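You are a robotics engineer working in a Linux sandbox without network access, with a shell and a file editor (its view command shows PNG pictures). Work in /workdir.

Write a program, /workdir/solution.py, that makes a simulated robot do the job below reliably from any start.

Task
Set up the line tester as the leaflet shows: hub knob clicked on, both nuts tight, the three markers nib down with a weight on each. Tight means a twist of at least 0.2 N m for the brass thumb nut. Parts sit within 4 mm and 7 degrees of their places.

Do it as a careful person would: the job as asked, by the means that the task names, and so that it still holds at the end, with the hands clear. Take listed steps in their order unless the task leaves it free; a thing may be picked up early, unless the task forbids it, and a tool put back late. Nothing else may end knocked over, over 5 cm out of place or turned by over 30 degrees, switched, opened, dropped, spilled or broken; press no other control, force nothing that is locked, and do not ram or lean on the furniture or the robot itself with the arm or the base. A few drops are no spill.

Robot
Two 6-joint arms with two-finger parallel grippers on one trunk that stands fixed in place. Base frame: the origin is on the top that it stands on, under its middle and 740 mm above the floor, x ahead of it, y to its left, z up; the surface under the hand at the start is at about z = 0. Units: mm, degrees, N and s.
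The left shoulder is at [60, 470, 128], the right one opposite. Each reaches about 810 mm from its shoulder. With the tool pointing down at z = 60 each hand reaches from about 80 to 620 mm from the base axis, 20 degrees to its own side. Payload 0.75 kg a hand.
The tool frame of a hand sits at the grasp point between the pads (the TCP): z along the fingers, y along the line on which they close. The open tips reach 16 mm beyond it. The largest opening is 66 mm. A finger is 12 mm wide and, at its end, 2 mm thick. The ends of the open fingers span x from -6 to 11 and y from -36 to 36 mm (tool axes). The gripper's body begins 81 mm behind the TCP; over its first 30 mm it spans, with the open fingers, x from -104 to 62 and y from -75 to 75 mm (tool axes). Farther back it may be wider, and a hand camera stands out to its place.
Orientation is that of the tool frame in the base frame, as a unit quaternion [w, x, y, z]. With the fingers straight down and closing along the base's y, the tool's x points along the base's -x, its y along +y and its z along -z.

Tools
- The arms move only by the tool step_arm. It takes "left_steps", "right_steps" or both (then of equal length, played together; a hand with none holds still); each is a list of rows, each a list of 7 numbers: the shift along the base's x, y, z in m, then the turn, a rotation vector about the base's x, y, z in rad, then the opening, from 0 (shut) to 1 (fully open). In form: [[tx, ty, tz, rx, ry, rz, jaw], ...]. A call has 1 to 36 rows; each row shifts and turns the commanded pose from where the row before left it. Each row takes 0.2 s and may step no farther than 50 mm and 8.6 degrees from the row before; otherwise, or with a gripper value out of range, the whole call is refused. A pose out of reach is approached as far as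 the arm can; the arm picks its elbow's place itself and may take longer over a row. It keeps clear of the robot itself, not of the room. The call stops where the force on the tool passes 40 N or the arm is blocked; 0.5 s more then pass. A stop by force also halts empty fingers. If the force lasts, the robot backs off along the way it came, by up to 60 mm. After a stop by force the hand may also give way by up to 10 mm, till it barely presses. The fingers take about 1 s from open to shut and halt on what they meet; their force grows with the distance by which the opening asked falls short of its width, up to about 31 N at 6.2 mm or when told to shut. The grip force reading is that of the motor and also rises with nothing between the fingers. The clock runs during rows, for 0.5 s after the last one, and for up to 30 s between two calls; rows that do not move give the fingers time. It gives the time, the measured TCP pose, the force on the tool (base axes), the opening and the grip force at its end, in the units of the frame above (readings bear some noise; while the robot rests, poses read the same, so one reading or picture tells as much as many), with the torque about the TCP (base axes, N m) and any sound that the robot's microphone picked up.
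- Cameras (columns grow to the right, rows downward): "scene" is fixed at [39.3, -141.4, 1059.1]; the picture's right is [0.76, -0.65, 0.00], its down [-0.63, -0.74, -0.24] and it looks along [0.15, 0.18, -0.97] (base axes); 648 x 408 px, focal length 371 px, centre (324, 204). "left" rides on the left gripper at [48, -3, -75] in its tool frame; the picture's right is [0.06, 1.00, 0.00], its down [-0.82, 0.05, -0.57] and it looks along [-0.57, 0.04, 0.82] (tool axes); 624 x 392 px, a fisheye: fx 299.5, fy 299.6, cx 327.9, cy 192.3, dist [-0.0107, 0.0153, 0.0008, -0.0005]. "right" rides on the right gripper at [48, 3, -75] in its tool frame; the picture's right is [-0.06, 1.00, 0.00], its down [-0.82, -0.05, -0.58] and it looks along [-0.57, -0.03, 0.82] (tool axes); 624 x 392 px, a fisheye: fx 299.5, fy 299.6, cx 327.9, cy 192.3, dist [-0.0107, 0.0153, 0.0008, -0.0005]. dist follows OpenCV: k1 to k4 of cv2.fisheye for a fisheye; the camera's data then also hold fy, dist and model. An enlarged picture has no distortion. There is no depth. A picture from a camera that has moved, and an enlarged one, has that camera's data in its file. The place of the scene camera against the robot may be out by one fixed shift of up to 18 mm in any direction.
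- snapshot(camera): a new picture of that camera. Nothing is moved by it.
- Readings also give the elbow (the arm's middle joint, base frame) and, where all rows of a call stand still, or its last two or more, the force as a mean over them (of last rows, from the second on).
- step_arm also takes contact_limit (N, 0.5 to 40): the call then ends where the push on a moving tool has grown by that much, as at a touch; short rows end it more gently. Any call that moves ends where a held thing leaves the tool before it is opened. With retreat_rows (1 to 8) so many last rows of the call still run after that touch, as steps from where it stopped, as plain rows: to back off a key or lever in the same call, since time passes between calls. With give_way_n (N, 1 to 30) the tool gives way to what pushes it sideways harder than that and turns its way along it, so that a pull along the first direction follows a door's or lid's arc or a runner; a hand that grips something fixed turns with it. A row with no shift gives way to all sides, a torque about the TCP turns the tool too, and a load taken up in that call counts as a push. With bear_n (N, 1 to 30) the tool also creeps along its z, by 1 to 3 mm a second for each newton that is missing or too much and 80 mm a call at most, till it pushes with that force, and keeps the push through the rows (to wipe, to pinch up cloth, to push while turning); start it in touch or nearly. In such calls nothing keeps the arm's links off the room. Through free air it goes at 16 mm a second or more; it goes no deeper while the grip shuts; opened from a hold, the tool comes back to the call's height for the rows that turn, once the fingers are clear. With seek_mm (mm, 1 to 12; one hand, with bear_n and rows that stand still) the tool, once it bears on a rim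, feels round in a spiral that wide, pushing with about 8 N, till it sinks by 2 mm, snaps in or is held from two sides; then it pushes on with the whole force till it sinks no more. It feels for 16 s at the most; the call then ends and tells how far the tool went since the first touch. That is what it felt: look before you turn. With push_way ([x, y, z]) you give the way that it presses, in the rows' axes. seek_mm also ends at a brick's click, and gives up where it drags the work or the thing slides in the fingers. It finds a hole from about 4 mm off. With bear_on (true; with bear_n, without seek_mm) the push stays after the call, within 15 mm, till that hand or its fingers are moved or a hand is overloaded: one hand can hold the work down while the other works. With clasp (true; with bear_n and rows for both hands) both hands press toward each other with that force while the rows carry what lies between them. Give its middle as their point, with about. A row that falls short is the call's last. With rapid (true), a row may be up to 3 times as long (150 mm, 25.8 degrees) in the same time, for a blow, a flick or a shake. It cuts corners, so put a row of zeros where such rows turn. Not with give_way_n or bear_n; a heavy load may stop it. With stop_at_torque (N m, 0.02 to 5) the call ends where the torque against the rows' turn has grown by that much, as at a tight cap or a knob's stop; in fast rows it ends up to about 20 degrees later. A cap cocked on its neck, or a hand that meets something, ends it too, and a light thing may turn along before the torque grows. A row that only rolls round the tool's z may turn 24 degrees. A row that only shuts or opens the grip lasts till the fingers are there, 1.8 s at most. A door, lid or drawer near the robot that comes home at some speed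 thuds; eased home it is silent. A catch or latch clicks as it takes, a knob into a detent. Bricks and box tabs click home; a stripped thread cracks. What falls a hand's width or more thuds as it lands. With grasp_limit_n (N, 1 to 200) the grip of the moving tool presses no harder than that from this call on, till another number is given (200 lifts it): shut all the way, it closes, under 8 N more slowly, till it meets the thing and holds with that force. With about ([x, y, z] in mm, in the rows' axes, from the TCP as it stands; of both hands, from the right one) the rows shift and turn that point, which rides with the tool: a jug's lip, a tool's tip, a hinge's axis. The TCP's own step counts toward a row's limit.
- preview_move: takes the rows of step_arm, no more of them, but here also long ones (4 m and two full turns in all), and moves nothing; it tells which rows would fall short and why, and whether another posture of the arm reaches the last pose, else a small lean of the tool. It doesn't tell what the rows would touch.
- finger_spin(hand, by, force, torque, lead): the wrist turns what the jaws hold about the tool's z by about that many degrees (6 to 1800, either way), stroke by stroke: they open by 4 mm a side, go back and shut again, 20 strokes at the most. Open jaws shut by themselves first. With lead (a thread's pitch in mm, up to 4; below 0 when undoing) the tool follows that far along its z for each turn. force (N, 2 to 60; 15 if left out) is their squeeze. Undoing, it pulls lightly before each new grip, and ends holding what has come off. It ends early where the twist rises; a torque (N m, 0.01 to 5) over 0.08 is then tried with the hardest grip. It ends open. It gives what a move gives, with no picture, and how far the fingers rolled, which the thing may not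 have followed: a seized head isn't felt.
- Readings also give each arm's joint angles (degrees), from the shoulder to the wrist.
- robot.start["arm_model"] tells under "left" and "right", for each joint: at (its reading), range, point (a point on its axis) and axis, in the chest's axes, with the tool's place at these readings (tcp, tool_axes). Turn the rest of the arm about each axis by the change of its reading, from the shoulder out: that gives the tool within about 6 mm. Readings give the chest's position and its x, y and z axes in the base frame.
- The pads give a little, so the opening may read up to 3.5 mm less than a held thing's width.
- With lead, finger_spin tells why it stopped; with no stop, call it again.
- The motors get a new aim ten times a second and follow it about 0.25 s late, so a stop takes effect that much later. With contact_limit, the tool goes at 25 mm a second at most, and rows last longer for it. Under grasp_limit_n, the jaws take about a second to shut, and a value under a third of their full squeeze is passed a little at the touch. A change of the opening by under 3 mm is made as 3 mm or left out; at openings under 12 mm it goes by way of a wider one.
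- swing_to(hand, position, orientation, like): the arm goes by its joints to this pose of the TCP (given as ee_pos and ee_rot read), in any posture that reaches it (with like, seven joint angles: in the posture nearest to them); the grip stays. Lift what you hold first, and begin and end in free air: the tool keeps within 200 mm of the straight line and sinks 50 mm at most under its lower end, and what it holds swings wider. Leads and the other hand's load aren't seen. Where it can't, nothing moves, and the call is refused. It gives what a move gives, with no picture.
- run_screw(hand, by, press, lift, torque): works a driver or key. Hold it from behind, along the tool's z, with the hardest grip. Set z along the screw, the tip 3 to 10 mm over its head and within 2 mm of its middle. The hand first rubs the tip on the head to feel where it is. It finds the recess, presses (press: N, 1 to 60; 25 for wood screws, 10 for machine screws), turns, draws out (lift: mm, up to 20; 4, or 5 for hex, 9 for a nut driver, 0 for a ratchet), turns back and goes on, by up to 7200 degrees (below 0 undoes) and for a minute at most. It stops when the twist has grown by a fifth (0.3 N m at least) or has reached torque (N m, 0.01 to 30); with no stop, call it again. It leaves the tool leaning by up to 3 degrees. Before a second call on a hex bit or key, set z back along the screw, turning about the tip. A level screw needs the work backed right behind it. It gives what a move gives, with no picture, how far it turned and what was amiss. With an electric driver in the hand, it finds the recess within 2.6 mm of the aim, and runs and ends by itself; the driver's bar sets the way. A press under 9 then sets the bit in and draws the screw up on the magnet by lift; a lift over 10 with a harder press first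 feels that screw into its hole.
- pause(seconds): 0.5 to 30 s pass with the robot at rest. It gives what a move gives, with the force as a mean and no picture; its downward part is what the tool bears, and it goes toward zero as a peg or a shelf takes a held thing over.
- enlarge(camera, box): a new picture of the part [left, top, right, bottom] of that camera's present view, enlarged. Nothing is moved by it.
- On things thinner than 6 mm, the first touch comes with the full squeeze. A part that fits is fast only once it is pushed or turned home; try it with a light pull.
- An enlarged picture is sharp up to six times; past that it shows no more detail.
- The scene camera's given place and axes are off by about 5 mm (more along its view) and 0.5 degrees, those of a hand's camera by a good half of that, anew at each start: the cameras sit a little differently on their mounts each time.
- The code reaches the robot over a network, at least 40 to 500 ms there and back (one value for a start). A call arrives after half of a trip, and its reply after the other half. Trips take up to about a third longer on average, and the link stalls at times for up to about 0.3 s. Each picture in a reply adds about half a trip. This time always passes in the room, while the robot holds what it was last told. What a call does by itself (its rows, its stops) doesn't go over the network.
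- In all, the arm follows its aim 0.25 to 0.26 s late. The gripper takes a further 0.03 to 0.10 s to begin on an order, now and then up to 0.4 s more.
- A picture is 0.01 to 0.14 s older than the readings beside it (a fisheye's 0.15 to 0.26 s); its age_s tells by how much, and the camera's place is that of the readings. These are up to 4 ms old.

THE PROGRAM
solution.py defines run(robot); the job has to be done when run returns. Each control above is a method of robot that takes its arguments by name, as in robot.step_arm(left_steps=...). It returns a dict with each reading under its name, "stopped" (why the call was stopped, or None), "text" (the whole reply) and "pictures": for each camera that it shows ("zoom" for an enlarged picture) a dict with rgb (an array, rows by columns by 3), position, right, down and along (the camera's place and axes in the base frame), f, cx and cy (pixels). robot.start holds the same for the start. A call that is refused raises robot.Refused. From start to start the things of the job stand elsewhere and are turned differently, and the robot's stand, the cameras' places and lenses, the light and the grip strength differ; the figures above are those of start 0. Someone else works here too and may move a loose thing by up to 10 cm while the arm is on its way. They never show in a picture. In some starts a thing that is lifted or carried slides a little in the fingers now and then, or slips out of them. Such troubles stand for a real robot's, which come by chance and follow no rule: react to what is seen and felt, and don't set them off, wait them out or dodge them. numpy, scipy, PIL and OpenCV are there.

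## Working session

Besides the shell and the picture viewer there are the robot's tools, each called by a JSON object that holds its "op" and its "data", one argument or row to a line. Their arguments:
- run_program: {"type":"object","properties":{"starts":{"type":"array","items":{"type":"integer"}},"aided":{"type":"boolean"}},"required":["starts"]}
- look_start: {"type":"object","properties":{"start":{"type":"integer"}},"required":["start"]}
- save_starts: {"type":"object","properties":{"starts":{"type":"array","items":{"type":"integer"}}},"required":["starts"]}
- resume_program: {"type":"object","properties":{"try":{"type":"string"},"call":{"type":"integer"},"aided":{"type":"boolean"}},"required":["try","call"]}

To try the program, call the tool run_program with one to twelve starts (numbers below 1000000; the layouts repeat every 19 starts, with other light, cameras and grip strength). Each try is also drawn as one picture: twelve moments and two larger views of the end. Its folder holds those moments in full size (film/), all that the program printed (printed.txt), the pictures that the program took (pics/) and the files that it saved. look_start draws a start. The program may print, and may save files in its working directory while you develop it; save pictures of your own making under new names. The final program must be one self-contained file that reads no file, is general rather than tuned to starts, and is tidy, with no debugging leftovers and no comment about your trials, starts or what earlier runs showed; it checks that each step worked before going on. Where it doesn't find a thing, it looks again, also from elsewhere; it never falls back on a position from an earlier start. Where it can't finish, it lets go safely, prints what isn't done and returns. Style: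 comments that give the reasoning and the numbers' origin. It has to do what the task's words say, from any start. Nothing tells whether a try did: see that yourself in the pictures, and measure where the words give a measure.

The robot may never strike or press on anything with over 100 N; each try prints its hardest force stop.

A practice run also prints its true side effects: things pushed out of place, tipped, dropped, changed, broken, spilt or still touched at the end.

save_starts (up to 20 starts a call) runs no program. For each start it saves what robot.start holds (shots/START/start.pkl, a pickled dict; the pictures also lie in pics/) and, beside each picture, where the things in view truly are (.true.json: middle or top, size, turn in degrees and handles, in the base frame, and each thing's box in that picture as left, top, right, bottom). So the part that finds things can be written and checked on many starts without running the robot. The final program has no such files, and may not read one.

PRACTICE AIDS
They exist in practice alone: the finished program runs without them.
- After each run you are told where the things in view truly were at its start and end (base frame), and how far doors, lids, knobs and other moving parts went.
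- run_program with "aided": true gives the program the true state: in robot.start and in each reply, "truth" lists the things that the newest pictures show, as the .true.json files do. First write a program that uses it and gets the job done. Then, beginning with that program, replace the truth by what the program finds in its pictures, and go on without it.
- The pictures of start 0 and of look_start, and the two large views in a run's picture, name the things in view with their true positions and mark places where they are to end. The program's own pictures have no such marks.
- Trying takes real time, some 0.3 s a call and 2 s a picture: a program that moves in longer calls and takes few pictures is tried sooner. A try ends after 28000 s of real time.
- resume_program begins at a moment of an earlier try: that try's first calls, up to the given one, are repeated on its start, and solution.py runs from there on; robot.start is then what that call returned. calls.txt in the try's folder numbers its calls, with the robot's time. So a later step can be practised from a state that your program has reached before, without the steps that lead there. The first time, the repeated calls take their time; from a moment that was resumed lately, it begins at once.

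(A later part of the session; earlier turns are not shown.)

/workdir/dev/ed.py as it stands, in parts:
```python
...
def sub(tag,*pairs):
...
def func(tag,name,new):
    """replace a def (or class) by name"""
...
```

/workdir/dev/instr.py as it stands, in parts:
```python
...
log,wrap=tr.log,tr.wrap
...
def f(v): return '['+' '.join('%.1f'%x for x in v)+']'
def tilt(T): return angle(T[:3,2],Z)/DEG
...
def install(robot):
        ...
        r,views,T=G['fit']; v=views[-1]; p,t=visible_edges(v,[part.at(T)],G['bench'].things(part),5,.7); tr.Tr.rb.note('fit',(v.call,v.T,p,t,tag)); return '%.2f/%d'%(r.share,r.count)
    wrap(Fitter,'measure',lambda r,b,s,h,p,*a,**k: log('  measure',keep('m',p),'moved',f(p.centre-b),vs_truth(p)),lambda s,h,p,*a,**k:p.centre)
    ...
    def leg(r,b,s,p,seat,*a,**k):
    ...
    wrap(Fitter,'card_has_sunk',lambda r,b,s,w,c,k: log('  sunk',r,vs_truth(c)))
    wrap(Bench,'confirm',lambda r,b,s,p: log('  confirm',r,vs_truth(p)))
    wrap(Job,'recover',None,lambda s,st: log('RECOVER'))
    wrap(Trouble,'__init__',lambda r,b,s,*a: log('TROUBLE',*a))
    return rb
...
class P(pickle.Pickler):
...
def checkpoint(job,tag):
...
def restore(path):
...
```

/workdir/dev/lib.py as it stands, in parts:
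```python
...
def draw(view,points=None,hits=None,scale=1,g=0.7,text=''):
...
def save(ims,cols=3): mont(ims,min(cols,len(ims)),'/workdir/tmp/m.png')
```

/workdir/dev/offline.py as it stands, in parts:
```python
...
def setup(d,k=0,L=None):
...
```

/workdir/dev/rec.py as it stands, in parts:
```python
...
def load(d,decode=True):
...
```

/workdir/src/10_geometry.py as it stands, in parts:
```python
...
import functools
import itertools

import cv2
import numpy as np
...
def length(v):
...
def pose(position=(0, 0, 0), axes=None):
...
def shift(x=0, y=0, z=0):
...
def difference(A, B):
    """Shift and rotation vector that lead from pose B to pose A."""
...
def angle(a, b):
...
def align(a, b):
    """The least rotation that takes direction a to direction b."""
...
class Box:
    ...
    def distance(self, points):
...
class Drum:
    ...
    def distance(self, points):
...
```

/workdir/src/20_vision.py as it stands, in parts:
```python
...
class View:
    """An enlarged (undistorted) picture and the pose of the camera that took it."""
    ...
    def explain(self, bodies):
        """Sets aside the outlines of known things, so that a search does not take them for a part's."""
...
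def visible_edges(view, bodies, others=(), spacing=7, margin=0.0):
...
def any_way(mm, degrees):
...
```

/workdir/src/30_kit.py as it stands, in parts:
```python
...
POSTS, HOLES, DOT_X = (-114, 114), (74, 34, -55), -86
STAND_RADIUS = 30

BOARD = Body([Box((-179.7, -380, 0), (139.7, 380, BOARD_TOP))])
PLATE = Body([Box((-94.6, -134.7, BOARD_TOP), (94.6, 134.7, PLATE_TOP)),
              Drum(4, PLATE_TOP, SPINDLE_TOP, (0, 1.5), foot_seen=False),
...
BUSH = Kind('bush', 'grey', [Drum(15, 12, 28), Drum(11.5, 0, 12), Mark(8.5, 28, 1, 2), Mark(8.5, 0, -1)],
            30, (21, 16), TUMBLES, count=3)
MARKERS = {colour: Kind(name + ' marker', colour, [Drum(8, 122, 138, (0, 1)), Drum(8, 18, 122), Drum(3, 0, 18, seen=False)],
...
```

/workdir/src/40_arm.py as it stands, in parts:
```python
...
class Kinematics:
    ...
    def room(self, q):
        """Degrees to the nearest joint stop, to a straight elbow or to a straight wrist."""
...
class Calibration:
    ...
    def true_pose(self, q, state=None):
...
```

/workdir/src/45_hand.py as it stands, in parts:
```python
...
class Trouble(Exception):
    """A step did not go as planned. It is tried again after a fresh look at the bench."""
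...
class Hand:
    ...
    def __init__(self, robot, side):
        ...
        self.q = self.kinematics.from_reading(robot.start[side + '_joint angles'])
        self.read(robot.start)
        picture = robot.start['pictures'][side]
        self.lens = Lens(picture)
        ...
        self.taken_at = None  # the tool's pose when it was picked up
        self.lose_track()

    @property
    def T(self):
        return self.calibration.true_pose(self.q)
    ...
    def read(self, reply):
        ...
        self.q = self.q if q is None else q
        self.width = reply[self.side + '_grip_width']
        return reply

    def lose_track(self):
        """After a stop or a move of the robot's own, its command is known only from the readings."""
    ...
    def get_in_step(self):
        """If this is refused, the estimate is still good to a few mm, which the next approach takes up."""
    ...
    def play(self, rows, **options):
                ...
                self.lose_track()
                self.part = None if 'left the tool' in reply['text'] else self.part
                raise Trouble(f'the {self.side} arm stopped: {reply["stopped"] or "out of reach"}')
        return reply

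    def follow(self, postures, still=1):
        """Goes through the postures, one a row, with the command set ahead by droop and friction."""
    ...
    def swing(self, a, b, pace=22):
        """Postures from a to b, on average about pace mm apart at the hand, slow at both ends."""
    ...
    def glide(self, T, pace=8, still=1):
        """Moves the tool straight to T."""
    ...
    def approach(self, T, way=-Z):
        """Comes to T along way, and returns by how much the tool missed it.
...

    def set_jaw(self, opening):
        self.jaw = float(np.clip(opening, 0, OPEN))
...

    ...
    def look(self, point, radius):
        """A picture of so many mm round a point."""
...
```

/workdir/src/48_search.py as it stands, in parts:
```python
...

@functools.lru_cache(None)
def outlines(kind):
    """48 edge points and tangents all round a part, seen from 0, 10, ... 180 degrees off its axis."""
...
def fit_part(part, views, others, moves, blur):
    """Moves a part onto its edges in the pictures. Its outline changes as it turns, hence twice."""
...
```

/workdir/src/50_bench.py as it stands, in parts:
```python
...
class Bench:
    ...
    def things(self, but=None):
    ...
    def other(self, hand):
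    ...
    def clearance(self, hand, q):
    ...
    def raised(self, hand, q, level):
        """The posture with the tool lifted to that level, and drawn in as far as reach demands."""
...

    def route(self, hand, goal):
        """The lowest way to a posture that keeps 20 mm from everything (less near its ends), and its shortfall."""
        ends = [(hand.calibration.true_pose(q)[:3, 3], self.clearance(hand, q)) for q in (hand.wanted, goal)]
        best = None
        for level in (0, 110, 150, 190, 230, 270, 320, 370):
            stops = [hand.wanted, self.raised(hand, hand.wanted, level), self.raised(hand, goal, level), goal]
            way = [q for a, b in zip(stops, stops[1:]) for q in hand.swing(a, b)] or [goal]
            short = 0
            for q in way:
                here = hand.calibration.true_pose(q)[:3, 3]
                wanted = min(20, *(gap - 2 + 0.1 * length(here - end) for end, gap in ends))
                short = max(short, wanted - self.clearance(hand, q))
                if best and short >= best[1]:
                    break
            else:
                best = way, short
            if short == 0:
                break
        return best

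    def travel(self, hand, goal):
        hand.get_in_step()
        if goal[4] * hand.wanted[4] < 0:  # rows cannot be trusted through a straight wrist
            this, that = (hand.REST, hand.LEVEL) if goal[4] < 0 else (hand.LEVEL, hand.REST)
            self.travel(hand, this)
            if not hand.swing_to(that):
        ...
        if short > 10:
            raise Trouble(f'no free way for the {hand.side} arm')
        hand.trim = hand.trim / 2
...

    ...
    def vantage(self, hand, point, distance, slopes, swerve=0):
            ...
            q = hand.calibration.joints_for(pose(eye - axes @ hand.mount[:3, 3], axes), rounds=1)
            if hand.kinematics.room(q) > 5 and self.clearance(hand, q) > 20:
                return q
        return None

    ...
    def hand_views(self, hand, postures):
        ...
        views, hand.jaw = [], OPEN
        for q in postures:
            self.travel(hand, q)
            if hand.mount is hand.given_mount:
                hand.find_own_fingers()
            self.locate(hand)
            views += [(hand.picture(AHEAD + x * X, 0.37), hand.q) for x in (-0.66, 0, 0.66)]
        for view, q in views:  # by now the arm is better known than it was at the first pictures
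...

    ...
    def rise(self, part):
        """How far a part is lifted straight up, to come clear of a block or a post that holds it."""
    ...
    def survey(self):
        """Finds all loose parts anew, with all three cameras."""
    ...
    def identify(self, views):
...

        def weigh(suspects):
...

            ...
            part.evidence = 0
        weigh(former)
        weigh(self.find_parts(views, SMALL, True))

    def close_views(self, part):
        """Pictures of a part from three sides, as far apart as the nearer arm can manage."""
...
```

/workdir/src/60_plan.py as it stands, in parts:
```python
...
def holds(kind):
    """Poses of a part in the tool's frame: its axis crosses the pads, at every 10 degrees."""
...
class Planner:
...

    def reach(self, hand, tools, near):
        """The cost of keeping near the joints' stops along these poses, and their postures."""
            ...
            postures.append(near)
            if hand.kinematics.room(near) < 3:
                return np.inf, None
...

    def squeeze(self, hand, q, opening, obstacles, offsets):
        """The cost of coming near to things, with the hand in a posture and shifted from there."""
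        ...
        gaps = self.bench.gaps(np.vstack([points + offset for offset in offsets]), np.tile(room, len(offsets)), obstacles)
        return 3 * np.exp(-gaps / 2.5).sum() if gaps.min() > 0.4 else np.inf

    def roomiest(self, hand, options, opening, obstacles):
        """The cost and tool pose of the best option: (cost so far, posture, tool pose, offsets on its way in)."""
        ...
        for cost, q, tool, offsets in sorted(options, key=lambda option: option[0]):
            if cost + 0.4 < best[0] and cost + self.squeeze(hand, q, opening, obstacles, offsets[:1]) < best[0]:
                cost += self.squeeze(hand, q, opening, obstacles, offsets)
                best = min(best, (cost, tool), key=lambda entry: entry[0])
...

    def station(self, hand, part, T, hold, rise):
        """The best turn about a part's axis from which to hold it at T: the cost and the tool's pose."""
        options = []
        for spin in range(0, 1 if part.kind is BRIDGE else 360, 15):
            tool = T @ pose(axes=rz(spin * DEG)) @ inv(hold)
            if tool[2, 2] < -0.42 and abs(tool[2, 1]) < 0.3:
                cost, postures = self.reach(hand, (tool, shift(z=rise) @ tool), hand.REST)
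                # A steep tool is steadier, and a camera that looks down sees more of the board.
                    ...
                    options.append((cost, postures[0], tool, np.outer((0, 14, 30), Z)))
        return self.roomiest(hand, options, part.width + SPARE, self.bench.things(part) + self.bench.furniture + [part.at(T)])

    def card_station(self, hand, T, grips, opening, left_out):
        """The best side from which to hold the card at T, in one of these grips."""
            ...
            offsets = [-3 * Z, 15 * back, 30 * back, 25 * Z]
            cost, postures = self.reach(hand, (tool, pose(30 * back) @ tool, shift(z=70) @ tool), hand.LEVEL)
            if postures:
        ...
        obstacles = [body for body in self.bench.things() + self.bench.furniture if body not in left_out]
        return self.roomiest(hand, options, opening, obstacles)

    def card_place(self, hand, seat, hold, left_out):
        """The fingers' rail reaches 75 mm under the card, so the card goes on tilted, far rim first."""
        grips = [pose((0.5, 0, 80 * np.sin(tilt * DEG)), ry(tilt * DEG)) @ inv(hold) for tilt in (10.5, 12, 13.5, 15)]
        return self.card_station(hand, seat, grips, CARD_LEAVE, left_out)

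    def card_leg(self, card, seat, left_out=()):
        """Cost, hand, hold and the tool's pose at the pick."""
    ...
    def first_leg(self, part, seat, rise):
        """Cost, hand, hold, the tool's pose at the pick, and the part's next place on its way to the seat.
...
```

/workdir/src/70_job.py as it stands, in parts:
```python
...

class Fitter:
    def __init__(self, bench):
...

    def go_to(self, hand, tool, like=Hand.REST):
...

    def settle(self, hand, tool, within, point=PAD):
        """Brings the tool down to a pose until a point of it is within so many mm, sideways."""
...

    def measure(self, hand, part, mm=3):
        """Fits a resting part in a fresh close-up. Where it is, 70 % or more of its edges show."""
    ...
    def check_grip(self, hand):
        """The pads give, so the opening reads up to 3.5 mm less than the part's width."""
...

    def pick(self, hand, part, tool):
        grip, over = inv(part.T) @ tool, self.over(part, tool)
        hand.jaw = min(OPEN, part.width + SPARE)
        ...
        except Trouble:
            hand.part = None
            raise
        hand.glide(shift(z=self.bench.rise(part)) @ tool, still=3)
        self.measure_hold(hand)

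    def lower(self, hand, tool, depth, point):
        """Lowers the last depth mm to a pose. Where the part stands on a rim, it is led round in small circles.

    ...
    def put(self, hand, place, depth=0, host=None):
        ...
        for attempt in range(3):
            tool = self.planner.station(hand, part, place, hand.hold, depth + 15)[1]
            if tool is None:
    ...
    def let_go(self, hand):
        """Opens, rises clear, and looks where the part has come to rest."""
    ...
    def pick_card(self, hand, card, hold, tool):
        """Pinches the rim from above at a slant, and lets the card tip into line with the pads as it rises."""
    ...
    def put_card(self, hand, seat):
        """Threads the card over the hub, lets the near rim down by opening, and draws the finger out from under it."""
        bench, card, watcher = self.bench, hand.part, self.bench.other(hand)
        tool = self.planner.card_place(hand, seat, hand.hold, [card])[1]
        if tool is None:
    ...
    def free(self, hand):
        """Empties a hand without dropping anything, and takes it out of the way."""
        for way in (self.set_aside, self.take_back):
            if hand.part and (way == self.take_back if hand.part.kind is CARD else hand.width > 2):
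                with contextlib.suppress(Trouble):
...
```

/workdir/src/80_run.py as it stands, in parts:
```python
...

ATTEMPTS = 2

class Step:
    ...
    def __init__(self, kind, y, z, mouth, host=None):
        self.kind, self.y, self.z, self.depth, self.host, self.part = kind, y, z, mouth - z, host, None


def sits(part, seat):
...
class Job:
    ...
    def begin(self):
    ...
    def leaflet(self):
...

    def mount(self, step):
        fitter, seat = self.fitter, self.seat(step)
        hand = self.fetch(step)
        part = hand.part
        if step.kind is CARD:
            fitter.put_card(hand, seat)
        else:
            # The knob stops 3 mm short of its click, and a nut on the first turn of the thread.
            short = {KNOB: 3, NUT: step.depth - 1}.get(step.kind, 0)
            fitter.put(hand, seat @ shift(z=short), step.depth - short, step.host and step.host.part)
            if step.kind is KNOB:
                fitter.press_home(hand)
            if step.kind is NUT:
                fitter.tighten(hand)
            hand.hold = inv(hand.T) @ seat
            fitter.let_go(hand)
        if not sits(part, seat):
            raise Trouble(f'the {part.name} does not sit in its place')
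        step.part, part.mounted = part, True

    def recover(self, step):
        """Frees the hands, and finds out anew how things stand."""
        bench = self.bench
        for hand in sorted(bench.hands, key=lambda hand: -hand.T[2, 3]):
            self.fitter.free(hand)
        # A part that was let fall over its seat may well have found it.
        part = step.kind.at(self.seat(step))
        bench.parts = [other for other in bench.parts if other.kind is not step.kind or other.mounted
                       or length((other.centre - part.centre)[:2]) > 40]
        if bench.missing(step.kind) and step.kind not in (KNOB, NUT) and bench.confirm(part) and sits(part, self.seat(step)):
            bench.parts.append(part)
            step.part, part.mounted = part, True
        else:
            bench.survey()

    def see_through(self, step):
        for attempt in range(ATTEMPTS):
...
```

```bash
cd /workdir; sed -n '/^class Calibration/,$p' src/40_arm.py; python dev/calls.py 014_start1 left 55 60 65 70 75 80 85 90 | cut -c1-100; python - <<'E'
import sys; sys.path.insert(0,'/workdir/dev')
from offline import *
B,views,truth=setup('runs/014_start1',0)
L=load('runs/014_start1',False); calls=[e for e in L if e[0]!='note']
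job=instr.restore('runs/014_start1/ck_0.pkl'); parts=job.bench.parts; ims=[]
for c in (55,60,65,70,75,80,85,90):
    t=[v for v in views if v.call==c+2][0]; v=View(dec(calls[c][2]['pictures']['zoom'])); v.T=t.T; v.screens=t.screens; T0=v.T
    for blur in (7,3):
        p,tg=visible_edges(v,B.landmarks+parts,B.holders); fit=Fit([(v,p,tg)],any_way(15,2),v.eye,blur); v.T=inv(fit.motion)@v.T; v.screens=[b.at(inv(fit.motion)@b.T) for b in v.screens]
    print(c,'%.2f'%fit.share,instr.f(difference(v.T,T0)*instr.S))
    if c in (75,90): ims.append(draw(v,p,fit.hits,.9))
save(ims,2)
E
```

```text
class Calibration:
    """Where the tool truly is for a given reading: a Kalman filter fed by the hand's camera.

    The state: six joint offsets, the sag of shoulder, elbow and wrist, two link lengths, the
    arm's place against the tester, the tool's seat on the wrist, and a local rest that is
    forgotten as the arm moves on.
    """

    LOCAL = np.r_[[0.7] * 3, [0.15 * DEG] * 3]
    DOUBT = np.r_[[2.5 * DEG] * 6, [0.7 * DEG] * 3, 3, 3, 12, 12, 2, [1] * 3, [0.4 * DEG] * 3, LOCAL]

    def __init__(self, kinematics):
        self.kinematics, self.where = kinematics, None
        self.state, self.covariance = np.zeros(len(self.DOUBT)), np.diag(self.DOUBT ** 2)

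    def lasting_state(self):
        return np.r_[self.state[:20], np.zeros(6)]

    def true_pose(self, q, state=None):
        s = self.state if state is None else state
        sag = s[6:9] * [np.sin(q[1] + 0.2) + 0.6 * np.sin(q[1] + q[2]), np.sin(q[1] + q[2]),
                        np.cos(q[1] + q[2]) * np.sin(q[4]) + np.sin(q[1] + q[2]) * np.cos(q[3]) * np.cos(q[4])]
        T = self.kinematics.chain(q + s[:6] + [0, sag[0], sag[1], 0, sag[2], 0], s[9:11])[2]
        T = pose(s[11:14]) @ T @ pose(s[14:17], rot(s[17:20]))
        return twist(s[20:], T[:3, 3]) @ T

    def joints_for(self, T, near=None, rounds=3):
        """The joint readings at which the tool truly has this pose, or None out of reach."""
        aim = T
        for _ in range(rounds):
            q = self.kinematics.inverse(aim, near)
            if q is None:
                return None
            aim = aim @ inv(self.true_pose(q)) @ T
        return self.kinematics.inverse(aim, q)

    def move_to(self, q):
        kept = 1.0 if self.where is None else np.exp(-length((q - self.where) * [1, 1, 1, 0.5, 0.5, 0.3]) / 0.6)
        scale = np.r_[np.ones(20), np.full(6, kept)]
        self.state, self.where = self.state * scale, q
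        self.covariance = self.covariance * np.outer(scale, scale)
        self.covariance[20:, 20:] += np.diag(self.LOCAL ** 2) * (1.03 - kept ** 2)

    def rates(self, q):
        T = self.true_pose(q)
        return np.array([difference(self.true_pose(q, self.state + step), T) / step.max()
                         for step in np.diag(self.DOUBT * 1e-3)]).T

    def doubt(self, q):
        """The expected error of the tool's pose, as the freedom of a fit."""
        H = self.rates(q)
        return np.linalg.cholesky(H @ self.covariance @ H.T).T

    def learn(self, q, seen, spread):
        before = self.state
        spread = spread + np.diag(np.r_[[0.1] * 3, [0.02 * DEG] * 3] ** 2)
        for _ in range(3):
            H = self.rates(q)
            gain = self.covariance @ H.T @ np.linalg.inv(H @ self.covariance @ H.T + spread)
            self.state = before + gain @ (difference(seen, self.true_pose(q)) + H @ (self.state - before))
        rest = np.eye(len(before)) - gain @ H
        self.covariance = rest @ self.covariance @ rest.T + gain @ spread @ gain.T


class Lens:
    """Turns a wanted field of view into the box that enlarge takes."""

    def __init__(self, picture):
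        self.focal = np.array([picture['f'], picture.get('fy', picture['f'])])
        self.centre = np.array([picture['cx'], picture['cy']])
        self.size = np.array(np.shape(picture['rgb'])[1::-1])
        self.fisheye = picture.get('model') == 'fisheye'

    def box(self, direction, half):
        """A flat box about a direction in the camera's axes; the picture comes back taller."""
        middle = direction[:2] / max(direction[2], 0.2 * length(direction))
        flat = middle + np.array([[-half, 0], [0, 0], [half, 0]])
        if self.fisheye:
            radius = np.linalg.norm(flat, axis=1, keepdims=True) + 1e-9
            flat = flat * np.arctan(radius) / radius
        pixels = flat * self.focal + self.centre
        row = np.clip((pixels[:, 1].min() + pixels[:, 1].max()) / 2, 1, self.size[1] - 1)
        left = np.clip(pixels[0, 0], 0, self.size[0] - 40)
        right = np.clip(pixels[2, 0], left + 40, self.size[0])
        return [int(round(v)) for v in (left, row - 1, right, row + 1)]
55 0.71 [0.2 -1.5 -0.4 0.3 0.1 0.1]
60 0.63 [1.0 -1.8 0.4 0.3 0.1 0.0]
65 0.83 [3.3 0.5 2.1 0.0 0.4 -0.0]
70 0.62 [-0.3 -1.4 0.0 0.3 -0.0 0.0]
75 0.65 [-1.7 -1.0 -0.3 0.2 -0.2 0.1]
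80 0.73 [-0.0 -0.5 1.2 0.1 0.1 0.1]
85 0.77 [1.9 0.7 1.0 -0.1 0.0 -0.1]Traceback (most recent call last):
  File "/workdir/dev/calls.py", line 8, in <module>
    print(c,n,{a:b for a,b in k.items() if 'steps' not in a and a not in('hand','like','position','orientation','box')},r['time'],f(r[s+'_ee_pos']),'q',f(np.delete(r[s+'_joint angles'],2)),'w',r[s+'_grip_width'],'F',f(r[s+'_wrist_force']),r[s+'_ft_torque'],extra(r['text'])[:200] if n!='enlarge' else '')
                                                                                                                        ~^^^^^^^^
KeyError: 'time'
Traceback (most recent call last):
  File "<stdin>", line 7, in <module>
KeyError: 'zoom'
```

```bash
cd /workdir; python - <<'E'
import sys; sys.path.insert(0,'/workdir/dev')
from offline import *
L=load('runs/014_start1',False); calls=[e for e in L if e[0]!='note']
print([(k,calls[k][0],list(calls[k][2]['pictures'])) for k in range(88,95)])
E
```

```text
[(88, 'enlarge', ['zoom']), (89, 'step_arm', []), (90, 'snapshot', ['scene']), (91, 'enlarge', ['zoom']), (92, 'enlarge', ['zoom']), (93, 'enlarge', ['zoom']), (94, 'enlarge', ['zoom'])]
```

```bash
cd /workdir/dev; python - <<'E'
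from ed import *
# hand
sub('45','''        self.read(robot.start)
''','''        self.snaps = 0  # how often a push fit was heard to go home
        self.read(robot.start)
''','''        self.width = reply[self.side + '_grip_width']
''','''        self.width = reply[self.side + '_grip_width']
        self.twist = -np.dot(reply[self.side + '_ft_torque'], axes[:, 2])
        self.snaps += bool(re.search('heard.*(snap|click)', reply.get('text', '')))
''','''    def set_jaw(self, opening):''','''    def slacken(self):
        """Takes the allowance for friction out of the command, so that the arm follows what it holds."""
        self.heading = np.zeros(6)
        self.follow([self.wanted], 0)

    def roll(self, turn, pace=23, **options):
        """Turns the last joint alone, pace degrees a row. Returns whether it got there before a twist stopped it."""
        count, axis = int(abs(turn) / DEG / pace) + 1, self.command[:3, 2]
        self.command, self.wanted = self.command @ pose(axes=rz(turn)), self.wanted + turn * np.eye(6)[5]
        return not self.play([np.r_[0, 0, 0, axis * turn / count]] * count, **options)['stopped']

    def set_jaw(self, opening):''','''                self.lose_track()
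                self.part = None if''','''                self.lose_track()
                if 'torque grew' in reply['text']:
                    break
                self.part = None if''',"AHEAD = ","TIP = np.array([3.3, 0, 15.8])  # the end of the shut fingers\nAHEAD = ")
sub('10','import itertools\n','import itertools\nimport re\n')
sub('30',"30, (21, 16), TUMBLES","30, (23, 20, 16), TUMBLES","STAND_RADIUS = 30\n","STAND_RADIUS = 30\nBLOCK_HOLES = [(-91, y, 13) for y in (215, 275, 335)]\nPITCH, THREAD = 1.25, 7.6  # M8; a nut slides down its post to this far over the bridge\n")
# planner
sub('60','''    def reach(self, hand, tools, near):''','''    def reach(self, hand, tools, near, slack=0):''',"room(near) < 3:","room(near) < 3 - slack:",
"def squeeze(self, hand, q, opening, obstacles, offsets):","def squeeze(self, hand, q, offsets, opening, obstacles, slack):","gaps.min() > 0.4 else","gaps.min() > 0.4 - slack else",
"def roomiest(self, hand, options, opening, obstacles):","def roomiest(self, hand, options, *setting):","self.squeeze(hand, q, opening, obstacles, offsets[:1])","self.squeeze(hand, q, offsets[:1], *setting)","self.squeeze(hand, q, opening, obstacles, offsets)","self.squeeze(hand, q, offsets, *setting)",
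'''    def station(self, hand, part, T, hold, rise):
        """The best turn about a part's axis from which to hold it at T: the cost and the tool's pose."""
''','''    def station(self, hand, part, T, hold, rise, slack=0):
        """The best turn about a part's axis from which to hold it at T: the cost and the tool's pose.

        slack (mm, and degrees at the joints) is given up once the part is held, since no hold is quite as planned.
        """
''',"if tool[2, 2] < -0.42 and abs(tool[2, 1]) < 0.3:","if tool[2, 2] < 0.04 * slack - 0.42 and abs(tool[2, 1]) < 0.3:","@ tool), hand.REST)","@ tool), hand.REST, slack)",
"        return self.roomiest(hand, options, part.width + SPARE, self.bench.things(part) + self.bench.furniture + [part.at(T)])","""        obstacles = self.bench.things(part) + self.bench.furniture + [part.at(T)]
        return self.roomiest(hand, options, part.width + SPARE, obstacles, slack)""",
"def card_station(self, hand, T, grips, opening, left_out):","def card_station(self, hand, T, grips, opening, left_out, slack=0):","@ tool), hand.LEVEL)","@ tool), hand.LEVEL, slack)","self.roomiest(hand, options, opening, obstacles)","self.roomiest(hand, options, opening, obstacles, slack)",
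"def card_place(self, hand, seat, hold, left_out):","def card_place(self, hand, seat, hold, left_out, slack=0):","CARD_LEAVE, left_out)","CARD_LEAVE, left_out, slack)","pose((0.5, 0, 80","pose((0, 0, 80")
# bench
func('50','Bench.route','''
    def route(self, hand, goal):
        """The lowest way to a posture that keeps 20 mm from everything (less near its ends), and its shortfall."""
        ends = [(hand.calibration.true_pose(q)[:3, 3], self.clearance(hand, q)) for q in (hand.wanted, goal)]
        # Where no height is free, the arm folds up for the swing, which takes it past the mast and the leaflet.
        folded = [np.r_[q[0], (hand.REST if q[4] > 0 else hand.LEVEL)[1:]] for q in (hand.wanted, goal)]
        detours = [(level, []) for level in (0, 110, 150, 190, 230, 270, 320, 370)]
        detours += itertools.product((0, 200, 300), (folded[:1], folded[1:], folded))
        best = None
        for level, between_ in detours:
            stops = [hand.wanted, self.raised(hand, hand.wanted, level), *between_, self.raised(hand, goal, level), goal]
            way = [q for a, b in zip(stops, stops[1:]) for q in hand.swing(a, b)] or [goal]
            short = 0
            for q in way:
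                here = hand.calibration.true_pose(q)[:3, 3]
                wanted = min(20, *(gap - 2 + 0.1 * length(here - end) for end, gap in ends))
                short = max(short, wanted - self.clearance(hand, q))
                if best and short >= best[1]:
                    break
            else:
                best = way, short
            if short == 0:
                break
        return best
''')
sub('50','between_ in detours','via in detours','*between_,','*via,',"            raise Trouble(f'no free way","            raise NoWay(f'no free way",
"if hand.kinematics.room(q) > 5 and self.clearance","if eye[0] > 30 and hand.kinematics.room(q) > 5 and self.clearance",
'''        for q in postures:
            self.travel(hand, q)
''','''        for q in postures:
            try:
                self.travel(hand, q)
            except NoWay:
                continue
''','''            self.travel(hand, q)
            views.append(hand.look(part.centre, 60 + part.size))
''','''            with contextlib.suppress(NoWay):
                self.travel(hand, q)
                views.append(hand.look(part.centre, 60 + part.size))
''','''        weigh(former)
''','''        weigh(former + [kind.at(self.frame @ pose(hole)) for hole in BLOCK_HOLES for kind in MARKERS.values()])
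''')
func('50','Bench.confirm','''
    def confirm(self, part, rises=(0,)):
        """Whether a close look shows the part within a few mm of its pose, or so much higher. Corrects the pose."""
        views, fits = self.close_views(part), []
        for view in views:
            view.explain(self.things(part))
        for guess in (part.at(shift(z=rise) @ part.T) for rise in rises):
            fits.append((fit_part(guess, views, self.things(part), any_way(2, 2), 7), guess.T))
        fit, part.T = max(fits, key=lambda entry: entry[0].evidence)
        part.evidence = fit.evidence / 3 ** 0.5
        return part.evidence > 14
''')
sub('45','''@functools.lru_cache(None)
def gripper(opening):''','''class NoWay(Trouble):
    """Raised before anything has moved."""


@functools.lru_cache(None)
def gripper(opening):''')
# fitter
sub('70','''    def pick(self, hand, part, tool):
''','''    def grip(self, hand, part, tool):
''','''            hand.part = None
            raise
        hand.glide(shift(z=self.bench.rise(part)) @ tool, still=3)
''','''            hand.part = None
            raise

    def pick(self, hand, part, tool):
        self.grip(hand, part, tool)
        hand.glide(shift(z=self.bench.rise(part)) @ hand.taken_at, still=3)
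''',"hand.hold, depth + 15)[1]","hand.hold, depth + 15, 2)[1]","hand.hold, [card])[1]","hand.hold, [card], 2)[1]",
'''    def settle(self''','''    def best_hand(self, part, hold):
        """The hand that has the easier way to hold a part so where it is, and its tool's pose."""
        (_, tool), hand = min(((self.planner.station(hand, part, part.T, hold, 35, 2), hand) for hand in self.bench.hands),
                              key=lambda entry: entry[0][0])
        if tool is None:
            raise Trouble(f'no way to the {part.name}')
        return hand, tool

    def settle(self''')
func('70','Fitter.press_home','''
    def press_home(self, knob):
        """Presses on the knob's top with the shut fingers; gripped by its sides, it slides in them first."""
        hold = pose(TIP, ry(np.pi)) @ shift(z=-knob.height)
        for force in (27, 30, 30):
            if any(hand.snaps for hand in self.bench.hands):
                return
            hand, tool = self.best_hand(knob, hold)
            self.go_to(hand, shift(z=25) @ tool)
            hand.set_jaw(0)
            self.settle(hand, shift(z=5) @ tool, 2, TIP)
            hand.glide(shift(z=-2) @ tool, 3)
            hand.play([np.zeros(6)] * 25, bear_n=force, push_way=[0, 0, -1])
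            hand.lose_track()
            hand.get_in_step()
            hand.glide(shift(z=25) @ tool)
            hand.set_jaw(knob.width + SPARE)
            if not self.measure(hand, knob):
                raise Trouble('the hub knob is not on the hub')
        if not any(hand.snaps for hand in self.bench.hands):
            print('hub knob: no click was heard, but it has borne 30 N, and a push fit takes 25 N at the most')
''')
func('70','Fitter.tighten','''
    def grip_anew(self, hand, place):
        """Lets go of a nut, turns the wrist back, and takes the nut again 11 mm over its foot."""
        hand.set_jaw(NUT.width + SPARE)
        hand.get_in_step()
        hand.roll(-STROKE - hand.wanted[5])
        hand.hold = pose(PAD * Z, ry(np.pi)) @ shift(z=-11)
        tool = pose(place[:3, 3], align(hand.aim[:3, 2], -Z) @ hand.aim[:3, :3]) @ pose(-hand.hold[:3, 3])
        miss = (hand.T - tool)[:3, 3]
        if length(miss[:2]) > 2 or abs(miss[2]) > 2.5:
            hand.approach(tool)
        hand.slacken()
        hand.set_jaw(0)
        self.check_grip(hand)

    def tighten(self, hand, seat, height):
        """Runs a nut down that height in strokes of the wrist, and adds a little turn at a time till it is tight."""
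        for _ in range(16):
            before = hand.q[5]
            runs = hand.roll(STROKE - before, 15, stop_at_torque=0.2)
            height -= (hand.q[5] - before) / (2 * np.pi) * PITCH
            self.grip_anew(hand, seat @ shift(z=max(height, 0)))
            # The wrist winds up by 0.13 N m a degree. Twice the twist asked for covers its friction, about 0.05.
            for _ in range(0 if runs else 25):
                hand.roll((1.5 if hand.twist > 0.12 else 3) * DEG)
                if hand.twist > 0.4:
                    if height > THREAD / 2:
                        raise Trouble('the nut binds before it is down')
                    return
        raise Trouble('the nut does not get tight')
''')
sub('70','''class Fitter:''','''STROKE = 165 * DEG  # the last joint stops at 175 degrees either way


class Fitter:''','''        for way in (self.set_aside, self.take_back):
''','''        if hand.part and hand.part.kind is NUT and self.bench.landmarks[1].distance((hand.T @ hand.hold)[None, :3, 3])[0] < 0:
            hand.part = None  # on its post, where it can be let go
        for way in (self.set_aside, self.take_back):
''')
func('80','Job.fetch','''
    def fetch(self, part, seat, rise):
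        """Gets a part into a hand that can put it on its seat, by way of other places if need be."""
        fitter = self.fitter
        if part.kind is CARD:
            cost, *leg = fitter.planner.card_leg(part, seat)
            if cost == np.inf:
                raise Trouble('no way to take the card')
            fitter.pick_card(leg[0], part, *leg[1:])
            return leg[0]
        for _ in range(6):
            cost, *leg = fitter.planner.first_leg(part, seat, rise)
            if cost == np.inf:
                break
            hand, hold, tool, place = leg
            part.T = tool @ hold
            fitter.pick(hand, part, tool)
            if place is seat:
                return hand
            fitter.put(hand, place)
            fitter.let_go(hand)
        raise Trouble(f'no way to take the {part.name}')
''')
func('80','Job.mount','''
    def mount(self, step):
        fitter, seat = self.fitter, self.seat(step)
        loose = [part for part in self.bench.parts if part.kind is step.kind and not part.mounted]
        if not loose:
            raise Trouble(f'no {step.kind.name} is to be seen')
        part = min(loose, key=lambda part: length(part.centre - seat[:3, 3]))
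        if not sits(part, seat, step.short):
            hand = self.fetch(part, seat, step.depth + 20)
            if step.kind is CARD:
                fitter.put_card(hand, seat)
            else:
                fitter.put(hand, seat @ shift(z=step.short), step.depth - step.short, step.host and step.host.part)
                if step.kind is NUT:
                    fitter.tighten(hand, seat, THREAD)
                fitter.let_go(hand)
        elif step.kind is NUT:
            hand, tool = fitter.best_hand(part, holds(NUT)[0])
            fitter.grip(hand, part, tool)
            fitter.tighten(hand, seat, (part.T - seat)[2, 3])
            fitter.let_go(hand)
        if step.kind is KNOB:
            fitter.press_home(part)
        if not sits(part, seat):
            raise Trouble(f'the {part.name} does not sit in its place')
        step.part, part.mounted = part, True
''')
func('80','Job.recover','''
    def recover(self, step):
        """Frees the hands, and finds out anew how things stand."""
        bench, seat = self.bench, self.seat(step)
        for hand in sorted(bench.hands, key=lambda hand: -hand.T[2, 3]):
            self.fitter.free(hand)
        # A part that was let go or let fall over its seat may well be on it.
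        part = step.kind.at(seat)
        there = [other for other in bench.parts if other.kind is step.kind and not other.mounted
                 and length((other.centre - part.centre)[:2]) < 40]
        if there:
            bench.parts.remove(there[0])
            if bench.confirm(part, np.arange(0, step.short + 1, 3)):
                return bench.parts.append(part)
        bench.survey()
''')
func('80','sits','''
def sits(part, seat, short=0):
    """Whether a part is on its seat, or up to so much short of it. The task allows 4 mm and 7 degrees."""
    miss = (part.T - seat)[:3, 3]
    return length(miss - np.clip(miss[2], 0, short) * Z) < 3.5 and angle(part.T[:3, 2], Z) < 5 * DEG
''')
sub('80',"host, None\n","host, None\n        self.short = {KNOB: 3, NUT: THREAD}.get(kind, 0)  # by so much it stays off its seat till pressed or turned\n")
sub('45',"        self.lose_track()\n                if 'torque grew'","        self.lose_track()\n                if 'torque grew'","                self.part = None if 'left the tool' in reply['text'] else self.part\n","                if self.part and 'left the tool' in reply['text']:\n                    self.part.T, self.part = self.T @ self.hold, None\n")
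sub('dev/instr.py',"lambda r,b,s,p: log('  confirm',r,","lambda r,b,s,p,*a: log('  confirm',r,int(p.evidence),","    wrap(Trouble,","""    wrap(Hand,'roll',lambda r,b,s,t,*a,**k: log('     roll %.0f'%(t/DEG),r,'twist %.2f'%s.twist,'foot',f((inv(G['bench'].frame)@s.T@s.hold)[:3,3])))
    wrap(Trouble,""")
E
cd /workdir; sed -i 's/^ATTEMPTS = 2/ATTEMPTS = 3/' src/80_run.py; cat > solution.py <<'E'
import sys; sys.path.insert(0,'/workdir/dev')
from instr import *
def run(robot):
    rb=install(robot); job=Job(rb); job.begin(); checkpoint(job,'0')
    for step in job.steps:
        if not job.see_through(step): break
    log('cpu',time.process_time())
E
cat > dev/plan0.py <<'E'
"""offline: plan the whole job from survey checkpoints"""
import sys; sys.path.insert(0,'/workdir/dev')
from instr import *
from multiprocessing import Pool
def go(d):
    job=restore(d+'/ck_0.pkl'); B=job.bench; P=job.fitter.planner; job.steps=job.leaflet(); out=[]
    for st in job.steps:
        seat=job.seat(st); loose=[p for p in B.parts if p.kind is st.kind and not p.mounted]
        if not loose: part=st.kind.at(seat); B.parts.append(part); out.append('none')
        else:
          part=min(loose,key=lambda p:length(p.centre-seat[:3,3])); s=part.name.split()[-1][:4]+':'
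          if part.kind is CARD: s+='%.0f'%P.card_leg(part,seat)[0]
          else:
            for _ in range(5):
                c,*leg=P.first_leg(part,seat,st.depth+20)
                if c==np.inf: s+='FAIL'; break
                s+='%s%d/%d(%.0f)'%(leg[0].side[0],angle(leg[1][:3,2],-Z)/DEG+.5,180.5-tilt(leg[2]),c); part.T=leg[3]
                if leg[3] is seat: break
          out.append(s)
        part.T=seat; part.mounted=True; st.part=part
    return d[5:]+' '+' '.join(out)
if __name__=='__main__':
    for r in Pool(2).imap(go,sys.argv[1:]): print(r)
E
export OMP_NUM_THREADS=1 OPENBLAS_NUM_THREADS=1; time python dev/plan0.py runs/014_*
```

```text
014_start0 ring:r0/0(8) turn:l10/10(6) card:8 knob:r0/0(6) slee:r10/10(5) slee:l20/20(6) brid:r10/10(6) nut:r0/0(8) nut:l0/0(10) bush:r20/20(7) bush:r20/20(7) bush:r0/0(6) mark:l20/20(6) mark:l30/30(6) mark:l40/40(7) weig:l20/20(6) weig:l50/40(10) weig:l90/1(15)l50/40(8)
014_start1 ring:r20/5(8) turn:l10/10(7) card:8 knob:r0/0(6) slee:r10/10(5) slee:l30/30(7) brid:r0/0(6) nut:r0/0(7) nut:l0/0(8) bush:r20/20(7) bush:r10/10(6) bush:r0/0(6) none mark:l20/20(6) none weig:l10/10(6) weig:l20/20(7) weig:l40/40(7)
014_start13 ring:r0/0(7) turn:l10/10(6) card:9 knob:r10/10(6) slee:r10/10(5) slee:r30/30(6) brid:r0/0(6) nut:r0/0(7) nut:l0/0(7) bush:r20/20(6) bush:r10/10(6) bush:r10/10(6) mark:l20/19(6) mark:l30/30(6) mark:l40/41(7) weig:l10/10(6) weig:l20/20(7) weig:l40/40(7)
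014_start2 ring:r0/0(7) turn:l10/10(6) card:9 knob:r0/0(6) slee:r10/10(5) slee:r90/0(16)r50/40(9) brid:r0/0(6) nut:r0/0(7) nut:l0/0(7) bush:r20/20(7) bush:r140/40(17)r60/30(9) bush:r0/0(6) mark:l20/20(6) mark:l30/30(7) mark:l40/39(7) weig:l10/10(6) weig:l20/20(7) weig:l90/0(15)r50/40(8)
014_start3 ring:r30/7(8) turn:l10/10(7) card:8 knob:r0/0(6) slee:r10/10(5) slee:r60/30(10) brid:r0/0(6) nut:r0/0(7) nut:l10/10(15)l0/0(7) bush:r20/20(7) bush:r130/50(18)r60/30(9) bush:r0/0(6) mark:l20/20(6) mark:l20/20(6) mark:l40/40(7) weig:l10/10(6) weig:l20/20(7) weig:l90/1(15)l50/40(8)
014_start4 ring:r30/30(9) turn:l0/0(6) card:7 knob:r30/30(7) slee:r10/10(6) slee:l10/10(5) brid:l0/0(6) nut:r0/0(8) nut:l0/0(7) bush:l20/20(7) bush:r30/30(7) bush:r140/40(18)r60/30(9) mark:l10/10(6) mark:l10/9(6) mark:l20/19(6) weig:l0/0(6) weig:l10/10(6) weig:l20/21(7)
real	2m39.797s
user	4m29.205s
sys	0m0.100s
```

```bash
cd /workdir/dev; python - <<'E'
from ed import *
sub('80','''        step.part, part.mounted = part, True

    def recover''','''        step.part, part.mounted, part.T = part, True, shift(z=(seat - part.T)[2, 3]) @ part.T

    def recover''')
E
```

```text
(no output)
```

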